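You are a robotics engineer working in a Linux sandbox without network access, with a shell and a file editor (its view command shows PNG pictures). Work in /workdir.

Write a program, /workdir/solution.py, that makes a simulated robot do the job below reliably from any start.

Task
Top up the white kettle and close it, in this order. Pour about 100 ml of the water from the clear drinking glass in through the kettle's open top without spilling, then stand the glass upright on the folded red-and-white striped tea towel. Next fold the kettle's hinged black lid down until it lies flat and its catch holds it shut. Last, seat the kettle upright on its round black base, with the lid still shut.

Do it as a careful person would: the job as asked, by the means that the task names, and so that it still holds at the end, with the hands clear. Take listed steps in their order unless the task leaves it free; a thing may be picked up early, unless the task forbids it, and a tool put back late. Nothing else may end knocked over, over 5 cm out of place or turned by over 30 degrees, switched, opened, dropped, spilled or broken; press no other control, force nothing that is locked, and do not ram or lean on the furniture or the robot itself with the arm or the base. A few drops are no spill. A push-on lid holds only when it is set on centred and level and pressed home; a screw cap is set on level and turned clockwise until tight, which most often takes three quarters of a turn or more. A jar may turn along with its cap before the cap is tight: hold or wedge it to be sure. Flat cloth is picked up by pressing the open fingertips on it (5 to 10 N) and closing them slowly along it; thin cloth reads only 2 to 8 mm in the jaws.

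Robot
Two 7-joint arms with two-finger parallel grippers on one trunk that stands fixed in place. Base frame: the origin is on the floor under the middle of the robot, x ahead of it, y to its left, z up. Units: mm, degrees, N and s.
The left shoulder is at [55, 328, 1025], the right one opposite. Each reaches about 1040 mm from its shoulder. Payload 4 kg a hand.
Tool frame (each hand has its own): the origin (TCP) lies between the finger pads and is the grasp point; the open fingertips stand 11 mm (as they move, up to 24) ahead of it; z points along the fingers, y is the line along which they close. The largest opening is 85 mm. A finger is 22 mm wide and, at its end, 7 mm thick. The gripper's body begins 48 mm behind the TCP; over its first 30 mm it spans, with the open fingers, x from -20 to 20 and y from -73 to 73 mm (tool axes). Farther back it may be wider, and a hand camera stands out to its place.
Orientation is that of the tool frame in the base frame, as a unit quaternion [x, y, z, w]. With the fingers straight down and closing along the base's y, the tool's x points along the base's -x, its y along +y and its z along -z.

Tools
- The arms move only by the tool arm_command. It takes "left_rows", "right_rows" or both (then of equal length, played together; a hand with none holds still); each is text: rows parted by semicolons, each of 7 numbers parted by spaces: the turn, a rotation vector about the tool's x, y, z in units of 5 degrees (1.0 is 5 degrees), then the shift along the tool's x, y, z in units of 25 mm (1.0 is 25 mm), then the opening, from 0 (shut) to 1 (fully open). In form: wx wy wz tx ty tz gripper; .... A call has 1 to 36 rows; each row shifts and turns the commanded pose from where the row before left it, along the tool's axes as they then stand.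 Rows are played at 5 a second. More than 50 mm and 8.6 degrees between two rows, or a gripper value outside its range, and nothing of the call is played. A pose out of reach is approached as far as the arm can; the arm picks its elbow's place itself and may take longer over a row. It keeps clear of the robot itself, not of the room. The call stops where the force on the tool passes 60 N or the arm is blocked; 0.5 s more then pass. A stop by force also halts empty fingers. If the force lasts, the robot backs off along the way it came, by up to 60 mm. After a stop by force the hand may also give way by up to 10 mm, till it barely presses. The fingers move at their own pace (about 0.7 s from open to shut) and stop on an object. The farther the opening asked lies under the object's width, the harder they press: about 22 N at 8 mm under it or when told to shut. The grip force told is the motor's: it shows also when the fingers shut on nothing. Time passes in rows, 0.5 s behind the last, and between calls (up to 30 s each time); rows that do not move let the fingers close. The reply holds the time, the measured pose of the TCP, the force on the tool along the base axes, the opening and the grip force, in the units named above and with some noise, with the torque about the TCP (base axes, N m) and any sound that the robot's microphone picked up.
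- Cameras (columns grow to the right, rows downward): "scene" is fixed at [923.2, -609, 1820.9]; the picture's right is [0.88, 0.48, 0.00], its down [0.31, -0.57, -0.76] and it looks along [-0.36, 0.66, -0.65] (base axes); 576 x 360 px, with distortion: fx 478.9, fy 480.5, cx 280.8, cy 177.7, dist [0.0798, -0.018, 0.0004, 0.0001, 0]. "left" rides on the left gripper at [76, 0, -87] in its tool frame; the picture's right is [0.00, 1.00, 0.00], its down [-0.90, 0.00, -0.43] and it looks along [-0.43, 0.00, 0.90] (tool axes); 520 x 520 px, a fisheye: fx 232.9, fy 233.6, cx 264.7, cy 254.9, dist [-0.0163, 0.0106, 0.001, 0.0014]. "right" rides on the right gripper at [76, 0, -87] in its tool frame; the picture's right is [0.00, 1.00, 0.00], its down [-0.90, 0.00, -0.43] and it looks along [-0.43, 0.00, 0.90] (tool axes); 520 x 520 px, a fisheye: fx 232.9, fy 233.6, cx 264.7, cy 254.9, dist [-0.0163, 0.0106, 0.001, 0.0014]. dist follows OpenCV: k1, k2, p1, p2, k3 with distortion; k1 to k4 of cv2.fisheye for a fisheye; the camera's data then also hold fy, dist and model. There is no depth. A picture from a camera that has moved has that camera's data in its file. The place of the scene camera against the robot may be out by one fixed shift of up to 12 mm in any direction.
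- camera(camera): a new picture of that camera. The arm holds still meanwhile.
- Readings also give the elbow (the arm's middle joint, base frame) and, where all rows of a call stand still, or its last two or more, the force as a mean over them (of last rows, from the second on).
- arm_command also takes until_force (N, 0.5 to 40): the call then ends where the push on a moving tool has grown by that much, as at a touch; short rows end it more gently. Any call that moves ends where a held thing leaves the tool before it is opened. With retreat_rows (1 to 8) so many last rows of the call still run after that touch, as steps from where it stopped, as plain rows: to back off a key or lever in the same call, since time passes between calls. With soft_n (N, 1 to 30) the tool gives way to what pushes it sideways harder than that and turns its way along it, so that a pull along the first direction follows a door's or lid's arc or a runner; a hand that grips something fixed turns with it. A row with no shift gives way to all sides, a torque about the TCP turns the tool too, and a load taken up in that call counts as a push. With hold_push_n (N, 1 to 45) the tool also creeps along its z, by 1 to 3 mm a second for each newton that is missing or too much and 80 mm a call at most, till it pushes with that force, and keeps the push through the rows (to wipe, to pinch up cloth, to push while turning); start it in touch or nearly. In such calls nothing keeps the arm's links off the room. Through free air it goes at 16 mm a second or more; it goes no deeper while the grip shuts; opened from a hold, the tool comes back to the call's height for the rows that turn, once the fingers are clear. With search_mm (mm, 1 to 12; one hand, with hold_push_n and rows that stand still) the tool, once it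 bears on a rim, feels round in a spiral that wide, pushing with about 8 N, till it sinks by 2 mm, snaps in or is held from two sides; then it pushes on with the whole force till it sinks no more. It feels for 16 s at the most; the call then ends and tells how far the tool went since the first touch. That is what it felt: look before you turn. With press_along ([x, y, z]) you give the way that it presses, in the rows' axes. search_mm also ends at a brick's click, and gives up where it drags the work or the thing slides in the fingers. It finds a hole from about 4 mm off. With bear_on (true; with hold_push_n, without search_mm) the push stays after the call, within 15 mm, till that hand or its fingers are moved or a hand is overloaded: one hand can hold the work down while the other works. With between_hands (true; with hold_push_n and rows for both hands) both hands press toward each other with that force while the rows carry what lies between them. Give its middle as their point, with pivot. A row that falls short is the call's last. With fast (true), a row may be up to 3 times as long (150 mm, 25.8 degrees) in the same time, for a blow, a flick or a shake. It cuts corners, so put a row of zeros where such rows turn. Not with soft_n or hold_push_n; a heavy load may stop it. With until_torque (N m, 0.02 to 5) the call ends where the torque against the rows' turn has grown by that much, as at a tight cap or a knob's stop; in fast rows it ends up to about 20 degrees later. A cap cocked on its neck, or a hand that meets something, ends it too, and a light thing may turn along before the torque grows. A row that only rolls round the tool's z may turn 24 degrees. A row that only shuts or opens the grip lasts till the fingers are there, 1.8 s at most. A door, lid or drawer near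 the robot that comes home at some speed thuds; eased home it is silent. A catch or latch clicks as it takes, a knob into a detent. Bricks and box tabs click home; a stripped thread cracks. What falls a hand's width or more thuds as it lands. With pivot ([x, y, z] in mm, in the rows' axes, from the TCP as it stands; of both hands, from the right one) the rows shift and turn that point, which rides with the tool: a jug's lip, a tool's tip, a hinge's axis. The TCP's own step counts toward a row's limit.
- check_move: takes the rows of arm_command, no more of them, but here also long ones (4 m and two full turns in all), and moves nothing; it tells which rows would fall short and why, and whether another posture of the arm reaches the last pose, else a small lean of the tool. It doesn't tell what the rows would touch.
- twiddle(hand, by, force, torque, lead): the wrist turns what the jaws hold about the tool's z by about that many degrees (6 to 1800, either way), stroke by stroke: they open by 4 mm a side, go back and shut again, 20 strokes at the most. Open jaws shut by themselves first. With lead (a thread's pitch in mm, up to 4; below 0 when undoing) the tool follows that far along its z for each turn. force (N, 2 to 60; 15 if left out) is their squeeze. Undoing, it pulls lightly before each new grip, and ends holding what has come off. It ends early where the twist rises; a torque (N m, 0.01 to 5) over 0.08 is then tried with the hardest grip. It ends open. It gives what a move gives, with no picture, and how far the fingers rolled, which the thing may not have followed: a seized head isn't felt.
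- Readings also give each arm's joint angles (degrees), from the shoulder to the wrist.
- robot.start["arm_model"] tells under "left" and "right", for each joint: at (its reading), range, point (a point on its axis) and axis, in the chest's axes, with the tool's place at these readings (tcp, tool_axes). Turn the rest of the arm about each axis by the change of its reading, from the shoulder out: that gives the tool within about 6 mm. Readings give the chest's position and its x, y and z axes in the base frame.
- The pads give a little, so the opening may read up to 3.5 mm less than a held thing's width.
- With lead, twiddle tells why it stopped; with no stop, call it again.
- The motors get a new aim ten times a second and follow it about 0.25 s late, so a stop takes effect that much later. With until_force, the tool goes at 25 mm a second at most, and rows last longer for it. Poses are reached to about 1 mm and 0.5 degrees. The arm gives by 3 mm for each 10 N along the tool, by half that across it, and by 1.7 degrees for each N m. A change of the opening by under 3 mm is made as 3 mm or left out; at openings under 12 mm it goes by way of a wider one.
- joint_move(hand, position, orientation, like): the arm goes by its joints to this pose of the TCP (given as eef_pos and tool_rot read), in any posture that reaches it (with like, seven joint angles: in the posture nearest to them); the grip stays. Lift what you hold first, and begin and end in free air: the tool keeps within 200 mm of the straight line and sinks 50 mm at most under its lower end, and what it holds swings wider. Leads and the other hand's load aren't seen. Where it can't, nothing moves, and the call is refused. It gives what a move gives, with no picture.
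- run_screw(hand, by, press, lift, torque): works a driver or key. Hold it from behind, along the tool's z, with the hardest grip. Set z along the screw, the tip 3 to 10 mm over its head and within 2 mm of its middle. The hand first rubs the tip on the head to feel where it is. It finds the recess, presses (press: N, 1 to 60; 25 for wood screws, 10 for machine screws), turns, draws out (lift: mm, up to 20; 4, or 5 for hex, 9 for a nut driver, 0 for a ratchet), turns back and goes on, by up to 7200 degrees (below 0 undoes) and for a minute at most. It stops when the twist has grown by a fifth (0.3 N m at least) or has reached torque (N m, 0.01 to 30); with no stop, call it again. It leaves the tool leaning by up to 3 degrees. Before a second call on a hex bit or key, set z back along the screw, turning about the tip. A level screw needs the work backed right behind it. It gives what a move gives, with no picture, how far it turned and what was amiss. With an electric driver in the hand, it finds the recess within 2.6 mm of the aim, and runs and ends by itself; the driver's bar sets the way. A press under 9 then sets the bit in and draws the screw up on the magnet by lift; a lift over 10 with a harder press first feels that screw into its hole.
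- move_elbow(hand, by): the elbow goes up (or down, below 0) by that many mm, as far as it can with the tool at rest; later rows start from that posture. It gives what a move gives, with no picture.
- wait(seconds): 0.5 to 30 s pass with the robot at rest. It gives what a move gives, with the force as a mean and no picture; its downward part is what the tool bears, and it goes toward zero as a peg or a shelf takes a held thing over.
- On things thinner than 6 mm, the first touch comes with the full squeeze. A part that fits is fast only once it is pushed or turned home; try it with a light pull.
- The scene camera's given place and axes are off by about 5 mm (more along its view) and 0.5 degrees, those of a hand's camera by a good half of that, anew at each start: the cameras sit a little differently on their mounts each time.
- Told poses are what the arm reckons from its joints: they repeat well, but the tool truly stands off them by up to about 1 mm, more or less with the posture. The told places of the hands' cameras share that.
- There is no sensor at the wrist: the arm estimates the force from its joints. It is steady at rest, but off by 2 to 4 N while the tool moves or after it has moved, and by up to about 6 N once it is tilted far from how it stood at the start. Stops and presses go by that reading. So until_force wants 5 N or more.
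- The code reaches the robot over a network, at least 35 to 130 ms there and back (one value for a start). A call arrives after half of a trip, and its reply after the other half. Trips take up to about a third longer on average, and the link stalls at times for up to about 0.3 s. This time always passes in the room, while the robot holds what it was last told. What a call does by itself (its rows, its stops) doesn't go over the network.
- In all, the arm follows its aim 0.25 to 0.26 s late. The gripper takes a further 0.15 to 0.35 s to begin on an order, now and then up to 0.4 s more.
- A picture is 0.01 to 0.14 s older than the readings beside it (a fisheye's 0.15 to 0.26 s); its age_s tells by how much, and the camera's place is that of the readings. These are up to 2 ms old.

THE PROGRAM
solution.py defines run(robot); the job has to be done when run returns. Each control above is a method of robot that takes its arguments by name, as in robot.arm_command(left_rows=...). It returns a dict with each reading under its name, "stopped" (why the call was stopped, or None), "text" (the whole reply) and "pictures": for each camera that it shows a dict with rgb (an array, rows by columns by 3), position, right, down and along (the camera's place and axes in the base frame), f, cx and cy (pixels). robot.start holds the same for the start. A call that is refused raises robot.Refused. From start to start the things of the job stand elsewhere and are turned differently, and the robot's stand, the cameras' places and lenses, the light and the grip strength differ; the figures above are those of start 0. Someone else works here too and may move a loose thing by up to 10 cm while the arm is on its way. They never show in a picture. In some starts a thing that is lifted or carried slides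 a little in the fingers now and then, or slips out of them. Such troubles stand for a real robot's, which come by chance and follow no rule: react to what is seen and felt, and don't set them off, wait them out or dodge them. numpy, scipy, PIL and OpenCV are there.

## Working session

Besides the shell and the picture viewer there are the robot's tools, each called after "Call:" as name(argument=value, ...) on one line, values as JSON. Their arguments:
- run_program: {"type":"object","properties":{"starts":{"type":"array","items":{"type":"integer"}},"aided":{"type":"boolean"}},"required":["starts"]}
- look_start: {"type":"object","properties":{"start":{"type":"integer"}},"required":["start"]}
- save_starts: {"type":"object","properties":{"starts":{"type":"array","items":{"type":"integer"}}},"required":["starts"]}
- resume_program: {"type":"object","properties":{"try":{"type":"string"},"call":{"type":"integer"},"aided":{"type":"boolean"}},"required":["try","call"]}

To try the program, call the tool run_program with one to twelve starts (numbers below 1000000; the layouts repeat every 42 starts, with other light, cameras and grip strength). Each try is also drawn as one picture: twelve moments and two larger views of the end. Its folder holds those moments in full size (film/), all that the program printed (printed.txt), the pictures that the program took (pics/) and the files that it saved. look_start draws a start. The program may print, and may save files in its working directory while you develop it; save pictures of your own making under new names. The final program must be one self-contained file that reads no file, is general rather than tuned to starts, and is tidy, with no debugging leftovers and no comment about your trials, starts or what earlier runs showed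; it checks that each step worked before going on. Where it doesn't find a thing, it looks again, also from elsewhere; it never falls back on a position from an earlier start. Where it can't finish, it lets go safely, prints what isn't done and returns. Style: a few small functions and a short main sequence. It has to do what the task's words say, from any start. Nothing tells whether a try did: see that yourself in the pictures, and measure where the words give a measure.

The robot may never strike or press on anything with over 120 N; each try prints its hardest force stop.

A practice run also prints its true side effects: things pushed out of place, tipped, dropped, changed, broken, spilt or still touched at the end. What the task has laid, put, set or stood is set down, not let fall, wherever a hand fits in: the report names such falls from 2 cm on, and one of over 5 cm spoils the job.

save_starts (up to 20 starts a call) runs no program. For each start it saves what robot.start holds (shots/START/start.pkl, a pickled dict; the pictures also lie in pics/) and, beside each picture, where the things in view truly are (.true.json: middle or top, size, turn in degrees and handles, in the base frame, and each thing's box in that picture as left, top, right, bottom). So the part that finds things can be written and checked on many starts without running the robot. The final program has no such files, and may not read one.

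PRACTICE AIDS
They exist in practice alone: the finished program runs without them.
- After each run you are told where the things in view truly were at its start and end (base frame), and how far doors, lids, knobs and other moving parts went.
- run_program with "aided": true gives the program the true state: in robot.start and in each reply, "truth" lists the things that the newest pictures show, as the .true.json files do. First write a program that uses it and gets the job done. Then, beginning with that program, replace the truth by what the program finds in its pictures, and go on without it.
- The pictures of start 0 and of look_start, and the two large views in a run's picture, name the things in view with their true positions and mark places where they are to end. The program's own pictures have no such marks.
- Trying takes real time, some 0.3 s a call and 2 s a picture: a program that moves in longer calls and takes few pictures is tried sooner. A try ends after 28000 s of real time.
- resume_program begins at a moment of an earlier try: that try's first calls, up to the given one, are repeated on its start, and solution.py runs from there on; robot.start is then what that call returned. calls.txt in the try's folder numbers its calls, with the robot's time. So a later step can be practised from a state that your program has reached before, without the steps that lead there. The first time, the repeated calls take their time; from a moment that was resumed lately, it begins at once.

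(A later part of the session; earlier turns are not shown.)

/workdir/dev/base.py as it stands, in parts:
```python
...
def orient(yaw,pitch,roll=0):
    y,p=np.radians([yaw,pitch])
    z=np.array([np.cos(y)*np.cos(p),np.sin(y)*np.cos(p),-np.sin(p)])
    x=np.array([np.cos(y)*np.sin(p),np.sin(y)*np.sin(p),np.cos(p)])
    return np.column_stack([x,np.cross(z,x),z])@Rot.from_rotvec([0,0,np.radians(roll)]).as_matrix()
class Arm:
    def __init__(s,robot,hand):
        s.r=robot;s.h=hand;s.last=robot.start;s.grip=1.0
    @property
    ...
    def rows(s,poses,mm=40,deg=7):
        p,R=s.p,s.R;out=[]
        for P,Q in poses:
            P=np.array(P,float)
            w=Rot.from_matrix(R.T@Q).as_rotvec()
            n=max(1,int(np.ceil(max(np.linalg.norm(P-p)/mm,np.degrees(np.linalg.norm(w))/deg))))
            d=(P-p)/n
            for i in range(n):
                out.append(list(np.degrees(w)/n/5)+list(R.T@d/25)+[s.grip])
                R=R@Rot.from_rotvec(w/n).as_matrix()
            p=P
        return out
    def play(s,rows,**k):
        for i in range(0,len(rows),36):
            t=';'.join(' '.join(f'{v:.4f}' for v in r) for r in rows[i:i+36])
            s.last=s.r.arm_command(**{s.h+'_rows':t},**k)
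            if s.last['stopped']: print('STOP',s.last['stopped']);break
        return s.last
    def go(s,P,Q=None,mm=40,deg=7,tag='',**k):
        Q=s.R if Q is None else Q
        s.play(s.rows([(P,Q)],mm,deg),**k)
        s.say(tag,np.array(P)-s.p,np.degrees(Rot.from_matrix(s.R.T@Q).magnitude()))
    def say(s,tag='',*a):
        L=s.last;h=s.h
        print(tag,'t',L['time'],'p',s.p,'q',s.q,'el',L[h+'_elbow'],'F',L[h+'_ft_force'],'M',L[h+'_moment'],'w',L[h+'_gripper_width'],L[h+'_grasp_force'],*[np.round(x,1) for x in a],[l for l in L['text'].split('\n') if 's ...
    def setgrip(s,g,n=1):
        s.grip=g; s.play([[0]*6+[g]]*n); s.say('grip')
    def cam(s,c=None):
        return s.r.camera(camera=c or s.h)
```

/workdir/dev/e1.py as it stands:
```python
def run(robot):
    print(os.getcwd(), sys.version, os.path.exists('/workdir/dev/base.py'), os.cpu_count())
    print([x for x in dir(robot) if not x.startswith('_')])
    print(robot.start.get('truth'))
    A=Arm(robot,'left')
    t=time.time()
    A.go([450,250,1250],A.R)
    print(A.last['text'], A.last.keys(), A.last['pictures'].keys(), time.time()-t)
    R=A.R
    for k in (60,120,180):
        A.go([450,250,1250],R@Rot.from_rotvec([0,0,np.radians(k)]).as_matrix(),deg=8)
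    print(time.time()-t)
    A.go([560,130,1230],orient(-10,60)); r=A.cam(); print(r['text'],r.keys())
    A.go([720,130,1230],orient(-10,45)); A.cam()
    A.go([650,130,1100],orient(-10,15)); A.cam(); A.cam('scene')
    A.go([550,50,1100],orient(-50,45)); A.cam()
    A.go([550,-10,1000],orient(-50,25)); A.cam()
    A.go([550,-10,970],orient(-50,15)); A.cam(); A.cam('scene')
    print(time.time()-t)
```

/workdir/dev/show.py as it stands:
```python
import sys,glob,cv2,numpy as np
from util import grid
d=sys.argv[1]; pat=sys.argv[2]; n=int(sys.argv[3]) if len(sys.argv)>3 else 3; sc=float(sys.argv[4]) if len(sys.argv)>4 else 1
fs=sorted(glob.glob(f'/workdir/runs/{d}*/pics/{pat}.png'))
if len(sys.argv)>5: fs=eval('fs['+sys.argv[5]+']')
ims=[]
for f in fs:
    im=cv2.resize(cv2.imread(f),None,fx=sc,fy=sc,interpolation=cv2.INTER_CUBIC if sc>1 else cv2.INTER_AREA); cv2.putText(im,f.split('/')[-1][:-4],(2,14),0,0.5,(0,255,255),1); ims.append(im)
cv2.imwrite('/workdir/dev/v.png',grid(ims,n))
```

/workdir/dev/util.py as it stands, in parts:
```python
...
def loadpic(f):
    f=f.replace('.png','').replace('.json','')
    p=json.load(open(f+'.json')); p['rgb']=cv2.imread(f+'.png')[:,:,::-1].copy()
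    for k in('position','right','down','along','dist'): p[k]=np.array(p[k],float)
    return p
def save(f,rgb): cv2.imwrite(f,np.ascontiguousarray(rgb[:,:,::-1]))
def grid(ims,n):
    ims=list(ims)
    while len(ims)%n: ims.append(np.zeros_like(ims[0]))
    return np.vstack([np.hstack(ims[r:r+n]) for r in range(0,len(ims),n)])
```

View /workdir/dev/v.png

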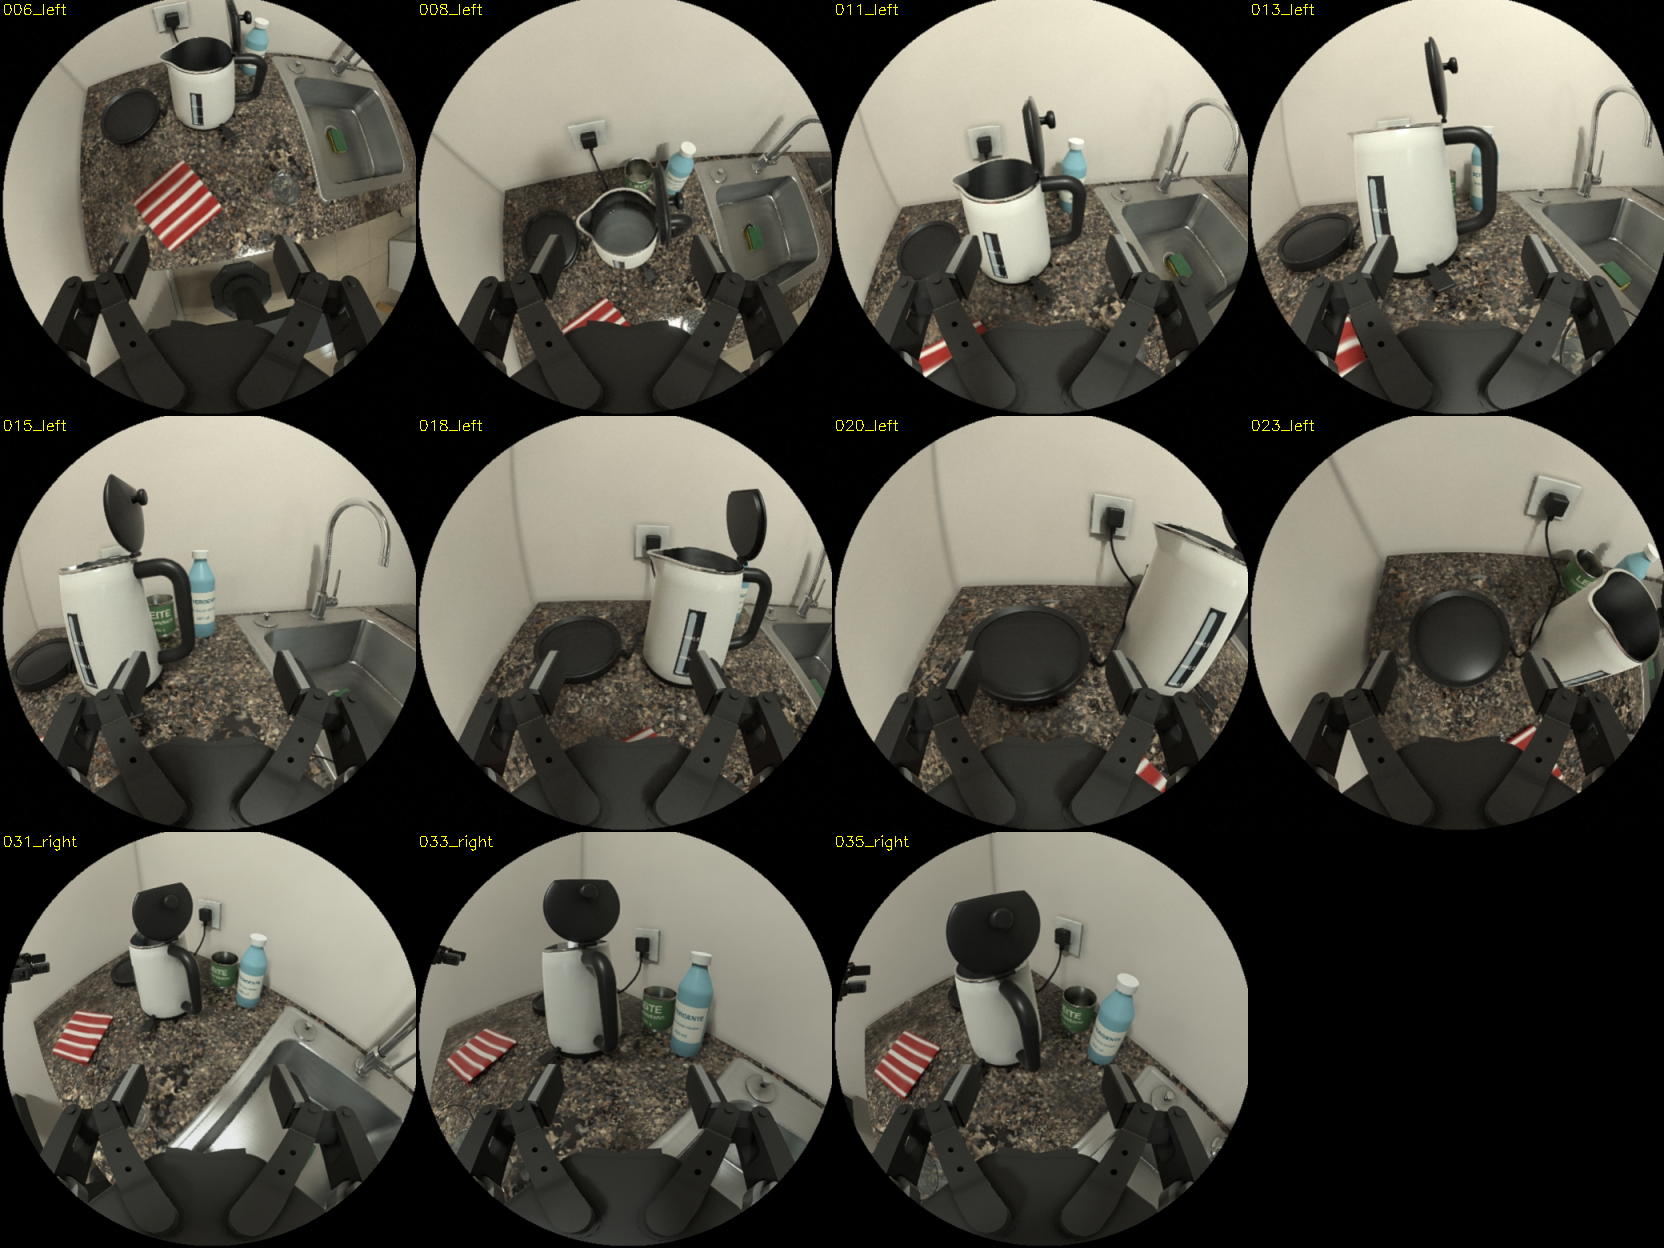

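View /workdir/dev/v2.png

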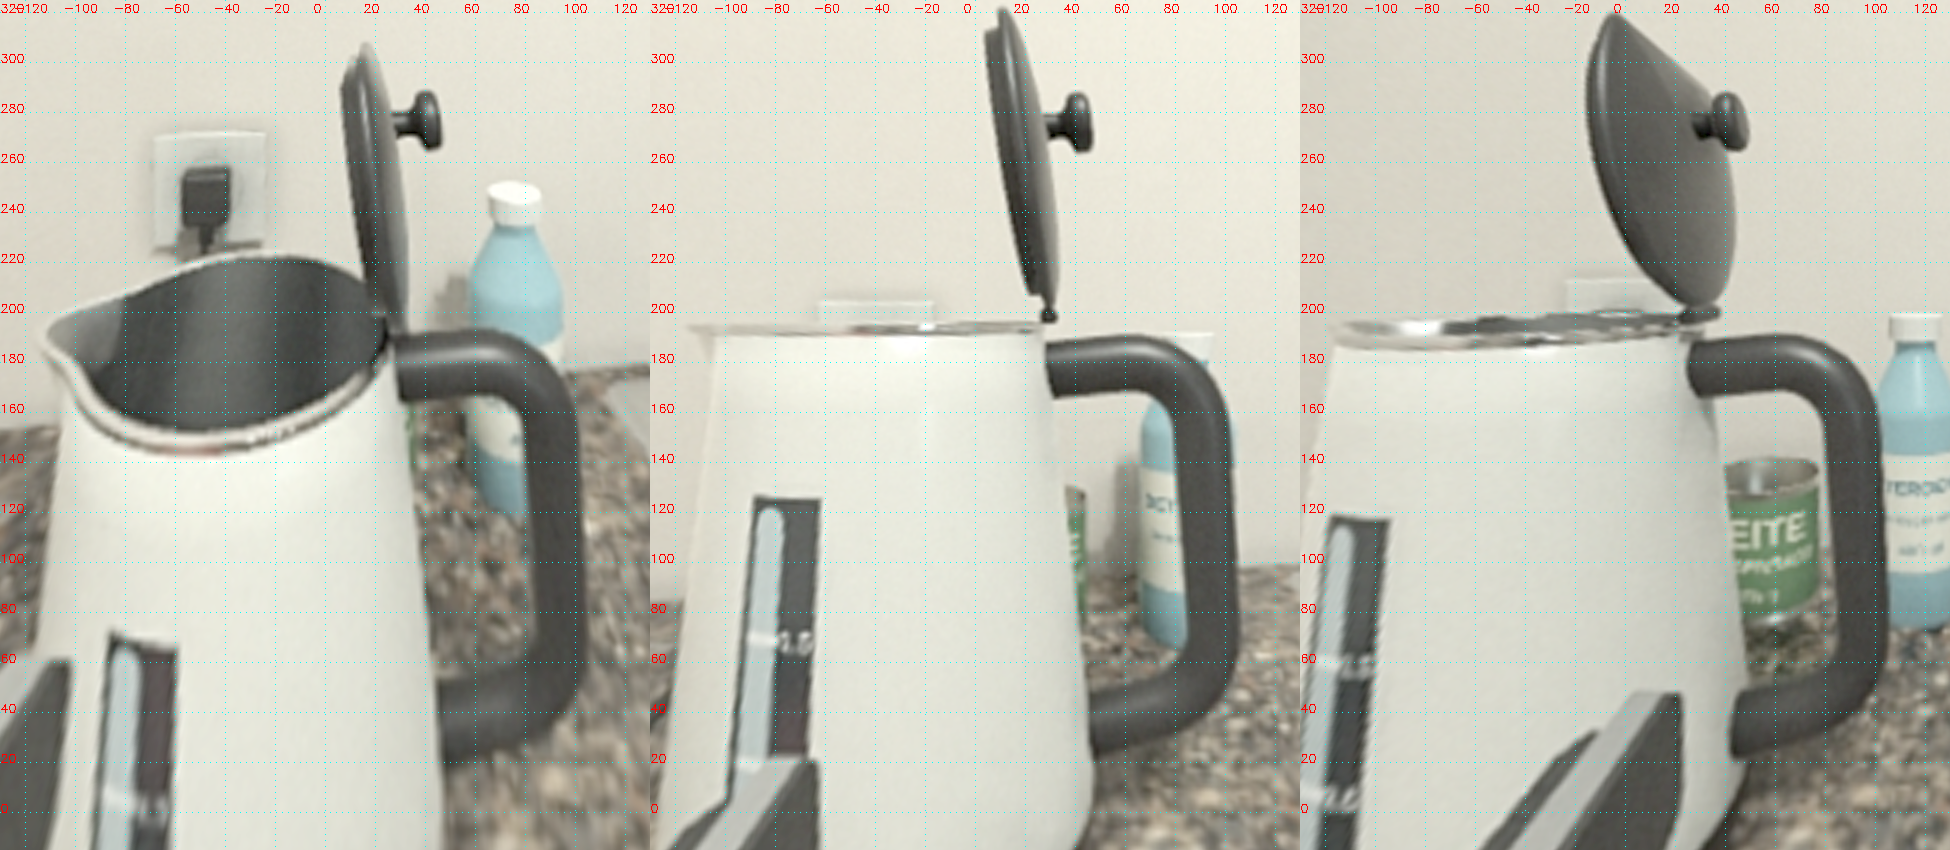

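```bash
cd /workdir
cat > dev/e3.py <<'E'
def run(robot):
    A=Arm(robot,'left')
    T={t['name']:t for t in robot.start['truth']}
    yaw=T['kettle']['yaw']; h=np.array([np.cos(np.radians(yaw)),np.sin(np.radians(yaw)),0]); Z=np.array([0,0,1.])
    c=np.array(T['kettle']['centre'][:2]+[910.])-33*h
    R=A.R
    A.grip=0
    A.go([450,250,1250],R@Rot.from_rotvec([0,0,np.radians(90)]).as_matrix(),deg=8)
    A.go([450,250,1250],R@Rot.from_rotvec([0,0,np.radians(180)]).as_matrix(),deg=8)
    hinge=c+63*h+199*Z
    Q=orient(yaw+180,50)
    def tip(a,r=92,off=8):
        a=np.radians(a); u=-h*np.cos(a)+Z*np.sin(a); n=h*np.sin(a)+Z*np.cos(a)
        return hinge+r*u+off*n-24*Q[:,2]
    A.go(tip(82,95,50),Q); A.cam()
    for a in (82,60,40,20,10):
        A.go(tip(a,95),Q,mm=10,tag=str(a))
    A.cam('scene')
    A.go(tip(-10,95),Q,mm=3,until_force=25,tag='press'); print(A.last['text'])
    A.go(A.p+60*Z); A.cam(); A.cam('scene')
    A.grip=0.7
    Q=orient(yaw+180,10)
    g=c+126*h+125*Z
    A.go(g-90*Q[:,2]+130*Z,Q)
    A.go(g-70*Q[:,2],Q); A.cam()
    A.go(g,Q)
    A.setgrip(0)
    A.last=robot.wait(seconds=1);A.say('w')
    for i in range(4):
        A.go(g+10*(i+1)*Z,Q,mm=5,tag='lift')
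    A.last=robot.wait(seconds=2);A.say('w')
    A.cam(); r=A.cam('scene'); print([t for t in r['truth'] if t['name']=='kettle'])
E
cat dev/base.py dev/e3.py > solution.py
```

```text
(no output)
```

Call:
run_program(starts=[30], aided=true)

```text
start 30: the program ran to its end; ended at 40 s after 27 calls; force stops 0; side effects: kettle is still touched; picture: runs/006_start30/film.png
truly, at the start (base frame, mm): drinking glass middle [594.0, -36.0, 956.0], turned -6.0 degrees; kettle middle [819.0, 106.0, 1008.0], turned -169.0 degrees; folded tea towel middle [599.0, 393.0, 918.0], turned 21.0 degrees; kettle lid middle [798.0, 101.0, 1166.0], turned to 81.8 degrees (shut 0.0, open 82.0); kettle base top [845.0, 345.0, 927.0], turned 92.0 degrees
truly, at the end (base frame, mm): drinking glass middle [594.0, -36.0, 956.0], turned -6.0 degrees; kettle middle [775.0, 99.0, 1028.0], turned -168.0 degrees; folded tea towel middle [599.0, 393.0, 918.0], turned 21.0 degrees; kettle lid middle [823.0, 108.0, 1121.0], turned to -0.0 degrees (shut 0.0, open 82.0); kettle base top [845.0, 345.0, 927.0], turned 92.0 degrees; kettle switch middle [717.0, 186.0, 959.0], turned to -0.0 degrees (shut 0.0, open 14.0); kettle base cord middle [947.0, 182.0, 972.0]; top kitchen unit drawer middle [725.0, 199.0, 787.0], slid to 0.0 (shut 0.0, open 475.0); washing-up liquid cap middle [1008.0, -69.0, 1091.0], turned -90.0 degrees; kettle base middle [845.0, 345.0, 921.0], turned -178.0 degrees; bottle of washing-up liquid middle [1008.0, -69.0, 1002.0], turned -90.0 degrees; empty condensed milk tin middle [1030.0, 30.0, 951.0], turned -180.0 degrees; kettle base plug middle [1088.0, 140.0, 1080.0], turned -90.0 degrees; second kitchen unit drawer middle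 [725.0, 199.0, 642.0], slid to 0.0 (shut 0.0, open 475.0)
truly, parts that move: kettle lid turns from 0 (shut) to 82 (open) degrees: 81.8 at the start, -0 to 81.8 on the way, -0 at the end; kettle switch turns from 0 (shut) to 14 (open) degrees: 0 at the start, 0 to 0 on the way, -0 at the end; top kitchen unit drawer slides from 0 (shut) to 475 (open) mm: 0 at the start, 0 to 0 on the way, 0 at the end; second kitchen unit drawer slides from 0 (shut) to 475 (open) mm: 0 at the start, 0 to 0 on the way, 0 at the end
5.2
right_grasp_force: 0.0
right_joint angles: [104.3, -27.7, 70.1, 92.8, 26.1, 96.5, 146.7]
right_elbow: [115.9, -512.0, 1400.0]
left joints allow a turn about the tool's z of: [0.0, 0.0]
chest position: [-0.3, 0.2, 1024.8]
chest axes: [[1.0, 0.0, 0.0005], [0.0, 1.0, 0.0], [-0.0005, 0.0, 1.0]]
 t 23.8 p [ 862.3  115.3 1129.6] q [-159.4  -61.5 -164.5    1.9    4.1   80.3  -27.6] el [400.9, 183.0, 1224.0] F [-9.5, 1.6, 11.0] M [-0.06, -0.49, -0.09] w 0.0 30.2 [ 0.  0. 60.] 0.1 []
 t 27.0 p [ 644.9   71.9 1170.4] q [-88.  -52.9 -92.   99.8  10.4   7.3 -64.9] el [36.1, -9.1, 1272.9] F [-7.6, 0.3, 1.1] M [0.25, -0.41, -0.22] w 60.1 0.0 [-4.2 -0.6 10.2] 0.7 []
 t 28.4 p [ 659.8   74.8 1048.1] q [-92.5 -69.2 -96.1 106.5   1.1  -5.2 -71.7] el [64.8, -66.1, 1169.0] F [-7.6, 1.7, 2.5] M [0.21, -0.04, -0.59] w 60.1 0.1 [ 0.2  0.3 -0.9] 0.4 []
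 t 29.5 p [ 727.3   88.  1034.4] q [-103.   -69.7 -100.4   98.2    1.2   -6.2  -70.8] el [135.9, -58.9, 1165.2] F [-8.3, 1.7, 2.6] M [0.05, -0.04, -0.56] w 60.1 0.1 [0.4 0.3 0.6] 0.5 []
grip t 31.1 p [ 727.7   87.7 1034.6] q [-102.9  -70.2 -100.    98.2    0.9   -6.2  -70.9] el [136.0, -61.2, 1162.0] F [-7.0, 1.4, 1.9] M [0.13, 0.03, -0.44] w 23.6 27.9 []
w t 32.7 p [ 727.7   87.7 1034.6] q [-102.9  -70.2 -100.    98.2    0.9   -6.2  -70.9] el [136.0, -61.2, 1162.0] F [-7.0, 1.2, 2.0] M [0.13, 0.03, -0.43] w 23.6 27.7 []
lift t 33.9 p [ 728.    89.1 1043.1] q [-102.8  -69.6  -99.5   98.6    1.    -7.   -70.6] el [136.1, -60.0, 1165.0] F [-5.7, 0.9, -7.1] M [0.28, -0.52, -0.4] w 23.2 27.4 [-0.3 -0.8  1.9] 0.5 []
lift t 35.3 p [ 728.5   86.6 1056.4] q [-102.9  -67.1  -99.9   97.4    2.4   -5.2  -69.3] el [134.0, -52.8, 1183.0] F [-7.5, 0.7, -4.5] M [0.19, -0.3, -0.66] w 23.2 28.3 [-0.8  1.7 -1.4] 0.4 []
lift t 36.3 p [ 727.    89.3 1064.4] q [-102.6  -66.6  -99.3   98.1    2.3   -5.9  -69.2] el [131.8, -52.0, 1185.9] F [-6.4, 1.5, -5.6] M [0.19, -0.46, -0.56] w 23.2 28.3 [ 0.7 -1.   0.6] 0.4 []
lift t 37.5 p [ 727.9   88.8 1074.4] q [-102.7  -65.   -99.4   97.3    3.2   -4.7  -68.2] el [132.0, -48.0, 1197.0] F [-6.9, 2.1, -6.4] M [0.24, -0.53, -0.55] w 22.9 27.2 [-0.2 -0.5  0.6] 0.2 []
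w t 40.0 p [ 727.8   88.5 1074.3] q [-102.6  -65.2  -99.3   97.2    3.1   -4.6  -68.2] el [131.0, -48.1, 1196.1] F [-7.0, 2.2, -6.0] M [0.26, -0.52, -0.53] w 22.9 28.5 []
[{'name': 'kettle', 'centre': [775.0, 99.0, 1028.0], 'size': [219.0, 156.0, 196.0], 'yaw': -168.0, 'tilt': 12, 'foot_top_z': [909.0, 1147.0], 'handles': [[689.0, 81.0, 1063.0]]}]
```

```bash
cd /workdir; grep -v '^right\|^chest\|^left_' runs/006_start30/printed.txt | head -16 | cut -c1-260; cd dev;  python3 show.py 006 '*scene' 2 1.3 '0:'
```

```text
 t 3.0 p [ 450.6  250.5 1250.3] q [-140.8  -21.1 -121.6   49.3  -20.3  117.6  -82. ] el [171.7, 218.8, 1415.0] F [-3.6, 1.4, -0.1] M [-0.27, -0.51, 0.06] w 0.0 29.5 [-0.6 -0.5 -0.3] 0.4 []
 t 6.0 p [ 449.2  250.  1249.2] q [-149.1  -17.9 -139.9   50.   -13.   115.7    1.9] el [165.9, 247.1, 1423.9] F [-0.2, 1.4, -0.6] M [-0.34, -0.19, -0.07] w 0.0 30.0 [0.8 0.  0.8] 0.3 []
 t 9.1 p [ 739.5   92.1 1230.7] q [-141.8  -41.9 -136.    28.   -12.8   79.7  -25.8] el [272.9, 140.9, 1335.0] F [-4.2, 1.5, -0.9] M [-0.03, -0.64, -0.33] w 0.0 30.4 [-0.7 -1.7 -2.3] 0.4 []
82 t 11.8 p [ 779.7   97.5 1222.5] q [-151.5  -50.  -138.3    9.2  -17.1   87.6  -26.5] el [338.1, 160.1, 1292.0] F [-5.5, 2.5, 1.3] M [-0.07, -0.67, -0.37] w 0.0 27.5 [-0.1  0.8  0.1] 0.2 []
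60 t 13.6 p [ 790.7  100.8 1218. ] q [-154.3  -52.1 -145.1    4.6  -12.5   88.7  -27.3] el [354.2, 170.0, 1281.0] F [-5.1, 3.6, 1.2] M [-0.32, -0.9, -0.44] w 0.0 28.0 [23.5  4.3 -4.3] 0.5 []
40 t 14.6 p [ 797.4  101.8 1216.4] q [-155.7  -53.7 -148.3    1.1   -9.9   89.7  -27.7] el [363.9, 174.0, 1271.1] F [-4.4, 1.3, 3.7] M [0.09, -0.88, -0.43] w 0.0 27.6 [ 43.4   8.4 -21.8] 1.0 []
20 t 15.9 p [ 810.4  105.6 1211.8] q [-156.7  -54.6 -148.4    0.7  -10.4   87.9  -27.4] el [370.1, 177.9, 1266.1] F [-0.5, 1.3, 13.3] M [-0.17, -0.84, -0.21] w 0.0 27.4 [ 49.    8.2 -44.4] 2.0 []
10 t 17.5 p [ 828.1  110.3 1177.1] q [-157.5  -57.  -148.2    1.8  -11.2   85.7  -27. ] el [381.0, 177.9, 1251.0] F [-2.8, 0.9, 1.8] M [-0.14, -0.19, -0.24] w 0.0 29.9 [ 36.8   4.6 -25.3] 0.7 ['heard: click']
press t 23.0 p [ 862.3  115.3 1129.6] q [-159.4  -61.5 -164.4    1.9    4.1   80.3  -27.6] el [400.9, 183.0, 1224.0] F [-9.6, 1.6, 10.9] M [-0.05, -0.49, -0.09] w 0.0 30.6 [  5.3   0.1 -10.8] 1.1 []
time: 23.0
left joints allow a turn about the tool's z of: [0.0, 0.0]
 t 23.8 p [ 862.3  115.3 1129.6] q [-159.4  -61.5 -164.5    1.9    4.1   80.3  -27.6] el [400.9, 183.0, 1224.0] F [-9.5, 1.6, 11.0] M [-0.06, -0.49, -0.09] w 0.0 30.2 [ 0.  0. 60.] 0.1 []
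 t 27.0 p [ 644.9   71.9 1170.4] q [-88.  -52.9 -92.   99.8  10.4   7.3 -64.9] el [36.1, -9.1, 1272.9] F [-7.6, 0.3, 1.1] M [0.25, -0.41, -0.22] w 60.1 0.0 [-4.2 -0.6 10.2] 0.7 []
 t 28.4 p [ 659.8   74.8 1048.1] q [-92.5 -69.2 -96.1 106.5   1.1  -5.2 -71.7] el [64.8, -66.1, 1169.0] F [-7.6, 1.7, 2.5] M [0.21, -0.04, -0.59] w 60.1 0.1 [ 0.2  0.3 -0.9] 0.4 []
 t 29.5 p [ 727.3   88.  1034.4] q [-103.   -69.7 -100.4   98.2    1.2   -6.2  -70.8] el [135.9, -58.9, 1165.2] F [-8.3, 1.7, 2.6] M [0.05, -0.04, -0.56] w 60.1 0.1 [0.4 0.3 0.6] 0.5 []
grip t 31.1 p [ 727.7   87.7 1034.6] q [-102.9  -70.2 -100.    98.2    0.9   -6.2  -70.9] el [136.0, -61.2, 1162.0] F [-7.0, 1.4, 1.9] M [0.13, 0.03, -0.44] w 23.6 27.9 []
```

View /workdir/dev/v.png

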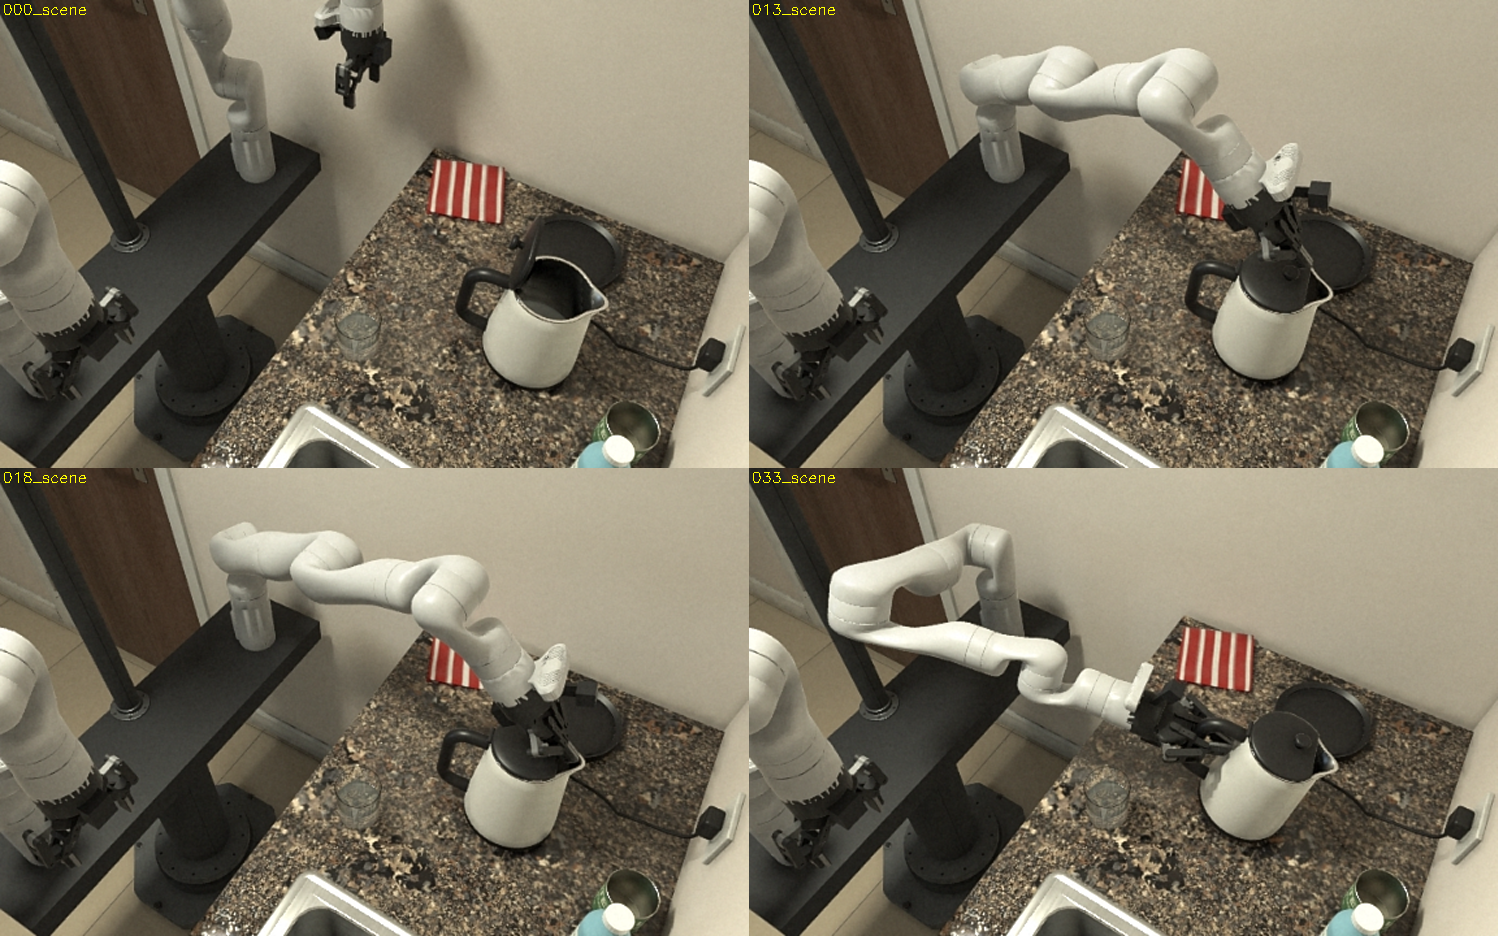

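```bash
cd /workdir
python3 - <<'E'
s=open('/workdir/dev/base.py').read()
s=s.replace("s.last=robot.start;s.grip=1.0","s.last=robot.start;s.grip=1.0;s.cp,s.cR=s.p,s.R")
s=s.replace("p,R=s.p,s.R;out=[]","p,R=s.cp,s.cR;out=[]")
s=s.replace("            p=P\n        return out","            p=P\n        s.cp,s.cR=p,R\n        return out")
s=s.replace("if s.last['stopped']: print('STOP',s.last['stopped']);break","if s.last['stopped']: print('STOP',s.last['stopped']);s.cp,s.cR=s.p,s.R;break")
s=s.replace("Q=s.R if Q is None else Q","Q=s.cR if Q is None else Q")
s=s.replace("'el',L[h+'_elbow'],","")
s+='''
Z=np.array([0,0,1.])
def unit(a): return np.array([np.cos(np.radians(a)),np.sin(np.radians(a)),0])
def tr(r,name='kettle'):
    for t in r['truth']:
        if t['name']==name: return t
def kt(A,c='scene'):
    t=tr(A.cam(c)); print('   K',t['centre'],t['yaw'],t['tilt'],t['foot_top_z'],t['handles'])
def flip(A):
    R=A.R
    for k in (90,180): A.play(A.rows([([450,250,1250],R@Rot.from_rotvec([0,0,np.radians(k)]).as_matrix())],deg=8))
'''
open('/workdir/dev/base.py','w').write(s)
E
cat > dev/e4.py <<'E'
def run(robot):
    A=Arm(robot,'left')
    T={t['name']:t for t in robot.start['truth']}
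    yaw=T['kettle']['yaw']; h=unit(yaw)
    c=np.array(T['kettle']['centre'][:2]+[910.])-33*h
    flip(A)
    gam=50;g=np.radians(gam); w=(24.5+22*np.sin(g))/np.cos(g)
    z=unit(yaw+90); x=h*np.sin(g)+Z*np.cos(g); Q=np.column_stack([x,np.cross(z,x),z])
    tcp=c+125.5*h+128*Z+5*z
    A.go(tcp-90*z+100*Z,Q)
    A.go(tcp-70*z-14*Z,Q); A.cam()
    A.go(tcp-14*Z,Q,mm=10); A.cam()
    A.setgrip((w+4)/85)
    A.last=robot.wait(seconds=1);A.say('w')
    A.go(tcp-4*Z,Q,mm=5); A.cam()
    A.setgrip((w)/85); kt(A)
    for i in range(5):
        A.go(tcp+(5+10*i)*Z,Q,mm=3,tag='lift'); kt(A)
    A.last=robot.wait(seconds=2);A.say('w')
    A.cam()
    A.go(A.cp+[0,100,0],mm=10); kt(A)
    A.go(A.cp+[0,-100,0],mm=20); kt(A)
    A.setgrip((w-4)/85); kt(A)
    A.setgrip(0); kt(A)
E
cat dev/base.py dev/e4.py > solution.py
```

```text
(no output)
```

Call:
run_program(starts=[33], aided=true)

```text
start 33: the program ran to its end; ended at 38 s after 33 calls; force stops 0; side effects: kettle is still touched; picture: runs/007_start33/film.png
truly, at the start (base frame, mm): drinking glass middle [669.0, -95.0, 956.0], turned -72.0 degrees; kettle middle [893.0, 59.0, 1008.0], turned -102.0 degrees; folded tea towel middle [615.0, 358.0, 918.0], turned -76.0 degrees; kettle lid middle [889.0, 38.0, 1166.0], turned to 81.8 degrees (shut 0.0, open 82.0); kettle base top [916.0, 377.0, 927.0], turned 180.0 degrees
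truly, at the end (base frame, mm): drinking glass middle [669.0, -95.0, 956.0], turned -72.0 degrees; kettle middle [904.0, 57.0, 1013.0], turned -106.0 degrees; folded tea towel middle [615.0, 358.0, 918.0], turned -76.0 degrees; kettle lid middle [896.0, 11.0, 1166.0], turned to 81.9 degrees (shut 0.0, open 82.0); kettle base top [916.0, 377.0, 927.0], turned 180.0 degrees; bottle of washing-up liquid middle [1058.0, -69.0, 1002.0], turned -90.0 degrees; washing-up liquid cap middle [1058.0, -69.0, 1091.0], turned -90.0 degrees; empty condensed milk tin middle [1080.0, 30.0, 951.0], turned -180.0 degrees; plug middle [1072.0, -243.0, 926.0], turned -90.0 degrees; kettle base plug middle [1138.0, 140.0, 1080.0], turned -90.0 degrees; kettle base cord middle [1071.0, 232.0, 949.0]; top kitchen unit drawer middle [775.0, 199.0, 787.0], slid to 0.0 (shut 0.0, open 475.0); kettle base middle [916.0, 377.0, 921.0], turned -90.0 degrees; tap spout middle [1000.0, -433.0, 1182.0], turned to 0.0 degrees (shut 0.0, open 60.0)
truly, parts that move: kettle lid turns from 0 (shut) to 82 (open) degrees: 81.8 at the start, 81.8 to 82 on the way, 81.9 at the end; kettle switch turns from 0 (shut) to 14 (open) degrees: 0 at the start, 0 to 0 on the way, 0 at the end; top kitchen unit drawer slides from 0 (shut) to 475 (open) mm: 0 at the start, 0 to 0 on the way, 0 at the end; second kitchen unit drawer slides from 0 (shut) to 475 (open) mm: 0 at the start, 0 to 0 on the way, 0 at the end; tap spout turns from 0 (shut) to 60 (open) degrees: 0 at the start, 0 to 0 on the way, 0 at the end
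ft t 21.2 p [ 878.5  -32.4 1037.6] q [-121.8  -82.2  -98.6   71.    -1.8  -24.1  -29.1] F [-0.6, 1.6, -2.3] M [-1.12, 0.86, -0.33] w 66.1 17.4 [ 0.2 -0.1  5.4] 2.2 []
   K [895.0, 56.0, 1008.0] -103.0 0 [910.0, 1106.0] [[873.0, -35.0, 1023.0]]
lift t 22.7 p [ 879.4  -33.1 1037.8] q [-122.   -81.5  -99.3   70.8   -0.2  -23.8  -29.2] F [-0.9, 1.2, -2.8] M [-1.2, 0.83, -0.17] w 66.1 17.6 [-0.7  0.6 15.2] 2.1 []
   K [896.0, 56.0, 1009.0] -104.0 1 [909.0, 1108.0] [[874.0, -35.0, 1023.0]]
lift t 24.1 p [ 879.6  -33.2 1037.3] q [-122.1  -80.8  -99.9   70.7    1.4  -23.6  -29.2] F [-1.6, 0.6, -2.2] M [-1.03, 0.97, 0.01] w 65.7 17.4 [-0.9  0.7 25.7] 1.9 []
   K [897.0, 55.0, 1009.0] -105.0 1 [908.0, 1110.0] [[874.0, -36.0, 1023.0]]
STOP stopped in row 4 (left hand): the arm was blocked; the commanded pose is now the measured one
lift t 26.0 p [ 878.3  -34.6 1037. ] q [-122.   -80.6 -100.3   70.7    1.   -23.4  -29.2] F [-0.9, 2.2, 4.1] M [-0.55, 0.75, -0.14] w 63.8 11.6 [ 0.4  2.1 36. ] 2.7 []
   K [899.0, 54.0, 1008.0] -106.0 1 [909.0, 1108.0] [[874.0, -37.0, 1023.0]]
STOP stopped in row 3 (left hand): the held thing left the tool; the commanded pose is now the measured one
lift t 27.4 p [ 878.7  -35.3 1038.5] q [-122.2  -79.9 -101.1   70.6    1.5  -23.7  -29.6] F [-2.3, 0.8, 4.1] M [-0.96, 0.65, -0.12] w 65.4 15.7 [-0.   2.8 44.5] 3.5 []
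   K [900.0, 52.0, 1008.0] -106.0 0 [910.0, 1106.0] [[875.0, -38.0, 1023.0]]
w t 30.1 p [ 879.1  -33.8 1037.3] q [-122.2  -79.9 -101.1   70.7    1.8  -23.5  -29.6] F [-0.4, 1.7, -0.3] M [-0.36, 0.86, 0.04] w 63.8 0.0 []
 t 32.7 p [ 878.7   65.2 1037.4] q [-127.2  -77.7 -101.8   81.8    5.3  -39.1  -30. ] F [-0.4, 0.0, -5.5] M [-0.28, 0.77, -0.05] w 63.8 0.0 [ 0.  -0.5  1.1] 0.5 []
   K [901.0, 153.0, 1008.0] -106.0 0 [910.0, 1106.0] [[875.0, 63.0, 1023.0]]
 t 34.3 p [ 877.9  -37.2 1037.5] q [-121.9  -80.3 -100.7   70.5    1.3  -23.3  -29.6] F [-2.9, 0.5, -1.7] M [-0.6, 0.62, -0.16] w 64.2 1.0 [0.8 1.9 1. ] 0.4 []
   K [898.0, 51.0, 1008.0] -104.0 0 [910.0, 1106.0] [[875.0, -40.0, 1023.0]]
grip t 35.8 p [ 878.   -34.5 1036. ] q [-122.3  -79.5 -101.8   70.9    2.2  -24.   -30. ] F [-2.4, 0.9, 5.1] M [-1.01, 0.98, -0.14] w 57.4 21.4 []
   K [901.0, 54.0, 1009.0] -105.0 2 [907.0, 1112.0] [[877.0, -36.0, 1021.0]]
grip t 37.7 p [ 878.7  -33.9 1033.6] q [-122.3  -79.7 -101.8   70.8    1.7  -23.5  -30.2] F [-1.8, 2.3, 0.2] M [-0.94, 0.97, -0.29] w 49.0 32.6 []
   K [904.0, 57.0, 1013.0] -106.0 9 [898.0, 1128.0] [[879.0, -34.0, 1014.0]]
```

```bash
cd /workdir; cat $(ls -d runs/* | tail -1)/printed.txt | sed 's/q \[[^]]*\]//' | head -14 | cut -c1-200
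```

```text
 t 9.8 p [ 791.4  -13.1 1137.9]  F [-0.4, 1.5, 5.4] M [0.49, 0.56, -0.4] w 85.1 0.0 [-0.8 -0.7  0.1] 0.3 []
 t 11.0 p [ 811.1  -17.3 1024.2]  F [-0.9, 0.8, 4.9] M [0.38, 0.87, -0.06] w 85.1 0.0 [-0.9 -0.7 -0.2] 0.2 []
 t 13.2 p [ 879.8  -32.3 1024.1]  F [-1.0, 2.9, 4.4] M [0.13, 0.68, -0.42] w 85.1 0.0 [-1.1 -0.2 -0.1] 0.2 []
grip t 14.4 p [ 879.8  -31.8 1024. ]  F [-0.9, 1.8, 4.4] M [0.03, 0.62, -0.22] w 68.4 0.1 []
w t 16.0 p [ 879.8  -31.8 1024. ]  F [-0.9, 2.1, 4.1] M [0.01, 0.63, -0.22] w 68.4 0.4 []
 t 16.9 p [ 879.6  -31.7 1033. ]  F [-0.7, 1.9, 2.7] M [0.21, 0.41, -0.37] w 68.4 0.0 [-0.9 -0.8  1. ] 0.2 []
STOP stopped in row 1 (left hand): the held thing left the tool; the commanded pose is now the measured one
grip t 19.0 p [ 879.7  -31.7 1033.9]  F [-1.3, 2.8, 3.7] M [0.25, 0.56, -0.09] w 74.1 0.0 []
   K [893.0, 59.0, 1008.0] -102.0 0 [910.0, 1106.0] [[874.0, -33.0, 1023.0]]
lift t 21.2 p [ 878.5  -32.4 1037.6]  F [-0.6, 1.6, -2.3] M [-1.12, 0.86, -0.33] w 66.1 17.4 [ 0.2 -0.1  5.4] 2.2 []
   K [895.0, 56.0, 1008.0] -103.0 0 [910.0, 1106.0] [[873.0, -35.0, 1023.0]]
lift t 22.7 p [ 879.4  -33.1 1037.8]  F [-0.9, 1.2, -2.8] M [-1.2, 0.83, -0.17] w 66.1 17.6 [-0.7  0.6 15.2] 2.1 []
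   K [896.0, 56.0, 1009.0] -104.0 1 [909.0, 1108.0] [[874.0, -35.0, 1023.0]]
lift t 24.1 p [ 879.6  -33.2 1037.3]  F [-1.6, 0.6, -2.2] M [-1.03, 0.97, 0.01] w 65.7 17.4 [-0.9  0.7 25.7] 1.9 []
```

```bash
cd /workdir/dev; python3 - <<'E'
from util import *
import glob
fs=sorted(glob.glob('../runs/007_start33/pics/*left.png'))[1:]
ss=sorted(glob.glob('../runs/007_start33/pics/*scene.png'))
a=[loadpic(f)['rgb'] for f in fs[1:]]
b=[cv2.resize(loadpic(f)['rgb'][50:360,130:440],(520,520),interpolation=cv2.INTER_CUBIC) for f in (ss[1],ss[5],ss[7])]
save('v.png',grid(a+b,3))
E
```

```text
(no output)
```

View /workdir/dev/v.png

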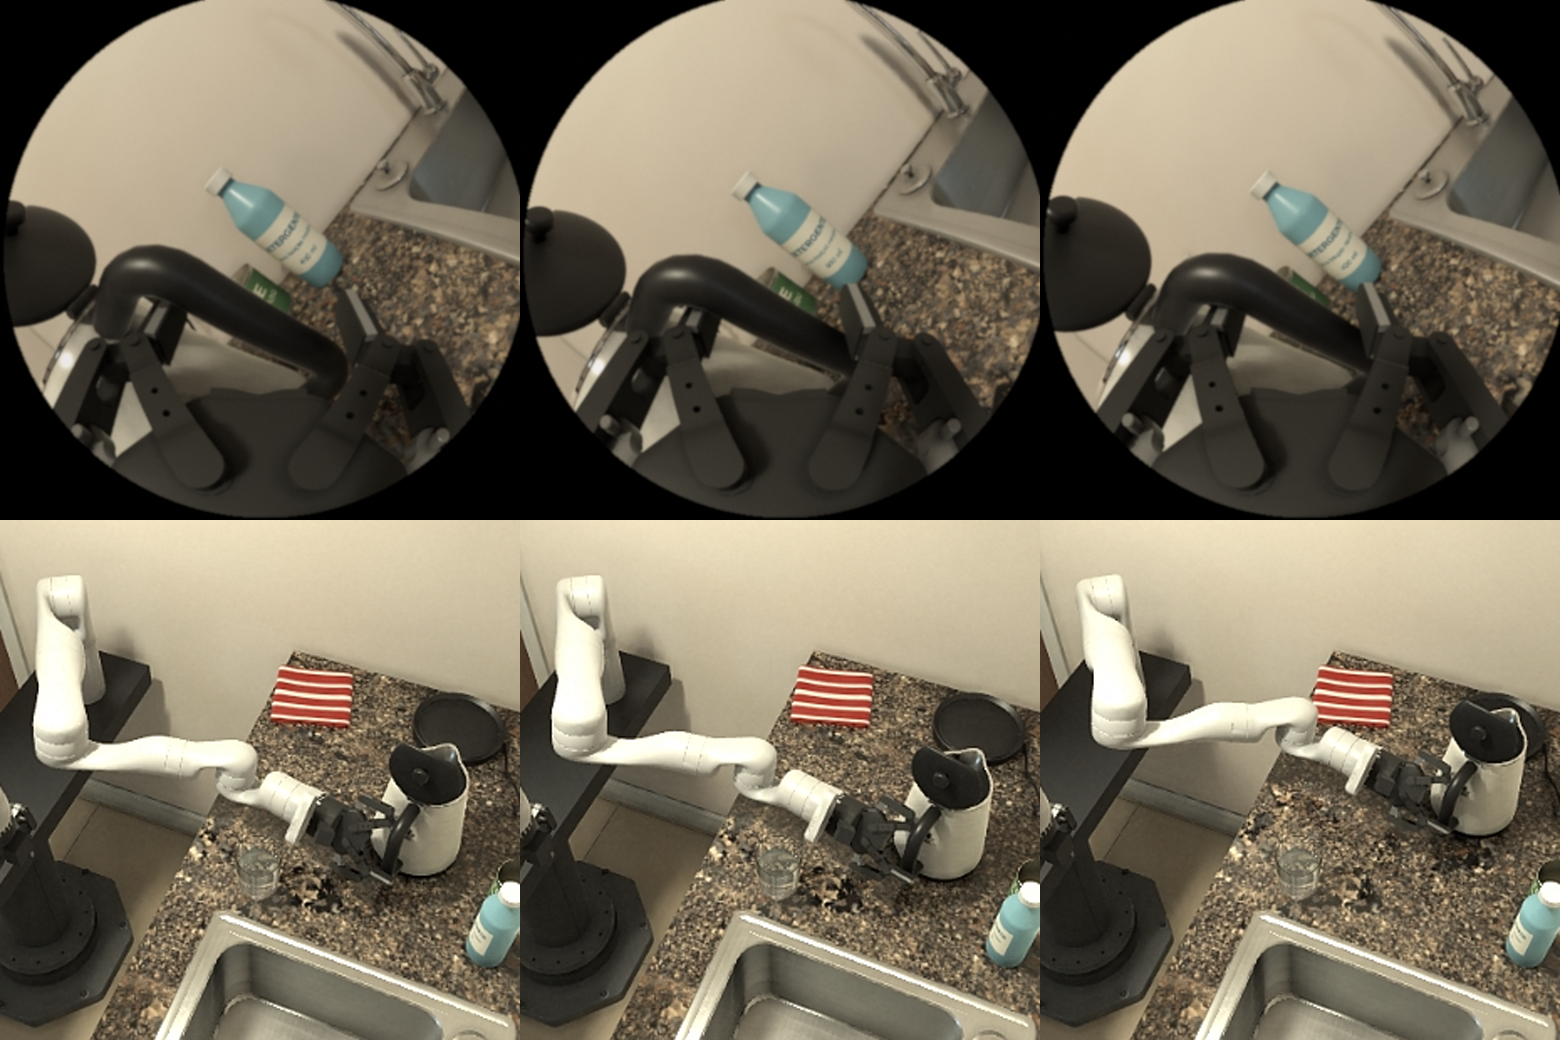

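```bash
cd /workdir; cat > dev/e4.py <<'E'
def run(robot):
    A=Arm(robot,'left')
    T={t['name']:t for t in robot.start['truth']}
    yaw=T['kettle']['yaw']; h=unit(yaw)
    c=np.array(T['kettle']['centre'][:2]+[910.])-33*h
    flip(A)
    gam=50;g=np.radians(gam); w=(24.5+22*np.sin(g))/np.cos(g)
    z=unit(yaw+90); x=h*np.sin(g)+Z*np.cos(g); Q=np.column_stack([x,np.cross(z,x),z])
    tcp=c+125.5*h+128*Z+5*z
    A.go(tcp-90*z+100*Z,Q)
    A.go(tcp-50*z-14*Z,Q)
    A.go(tcp-50*z+16*Z,Q,mm=3,tag='free')
    A.go(tcp-50*z-14*Z,Q)
    A.go(tcp-14*Z,Q,mm=10)
    A.setgrip(w/85)
    A.go(tcp+30*Z,Q,mm=5,tag='lift'); kt(A)
    A.go(tcp-14*Z,Q,mm=5,tag='down'); kt(A)
    A.last=robot.move_elbow(hand='left',by=250); A.say('elbow',A.last['left_elbow']); print(A.last['stopped'])
    A.go(tcp+30*Z,Q,mm=5,tag='lift'); kt(A)
    A.last=robot.wait(seconds=2);A.say('w')
    A.go(A.cp+[0,100,0],mm=10); kt(A)
    A.go(A.cp+[-100,0,0],mm=20); kt(A)
    A.go(A.cp+[0,0,30],mm=20); kt(A);A.cam()
E
cat dev/base.py dev/e4.py > solution.py
```

```text
(no output)
```

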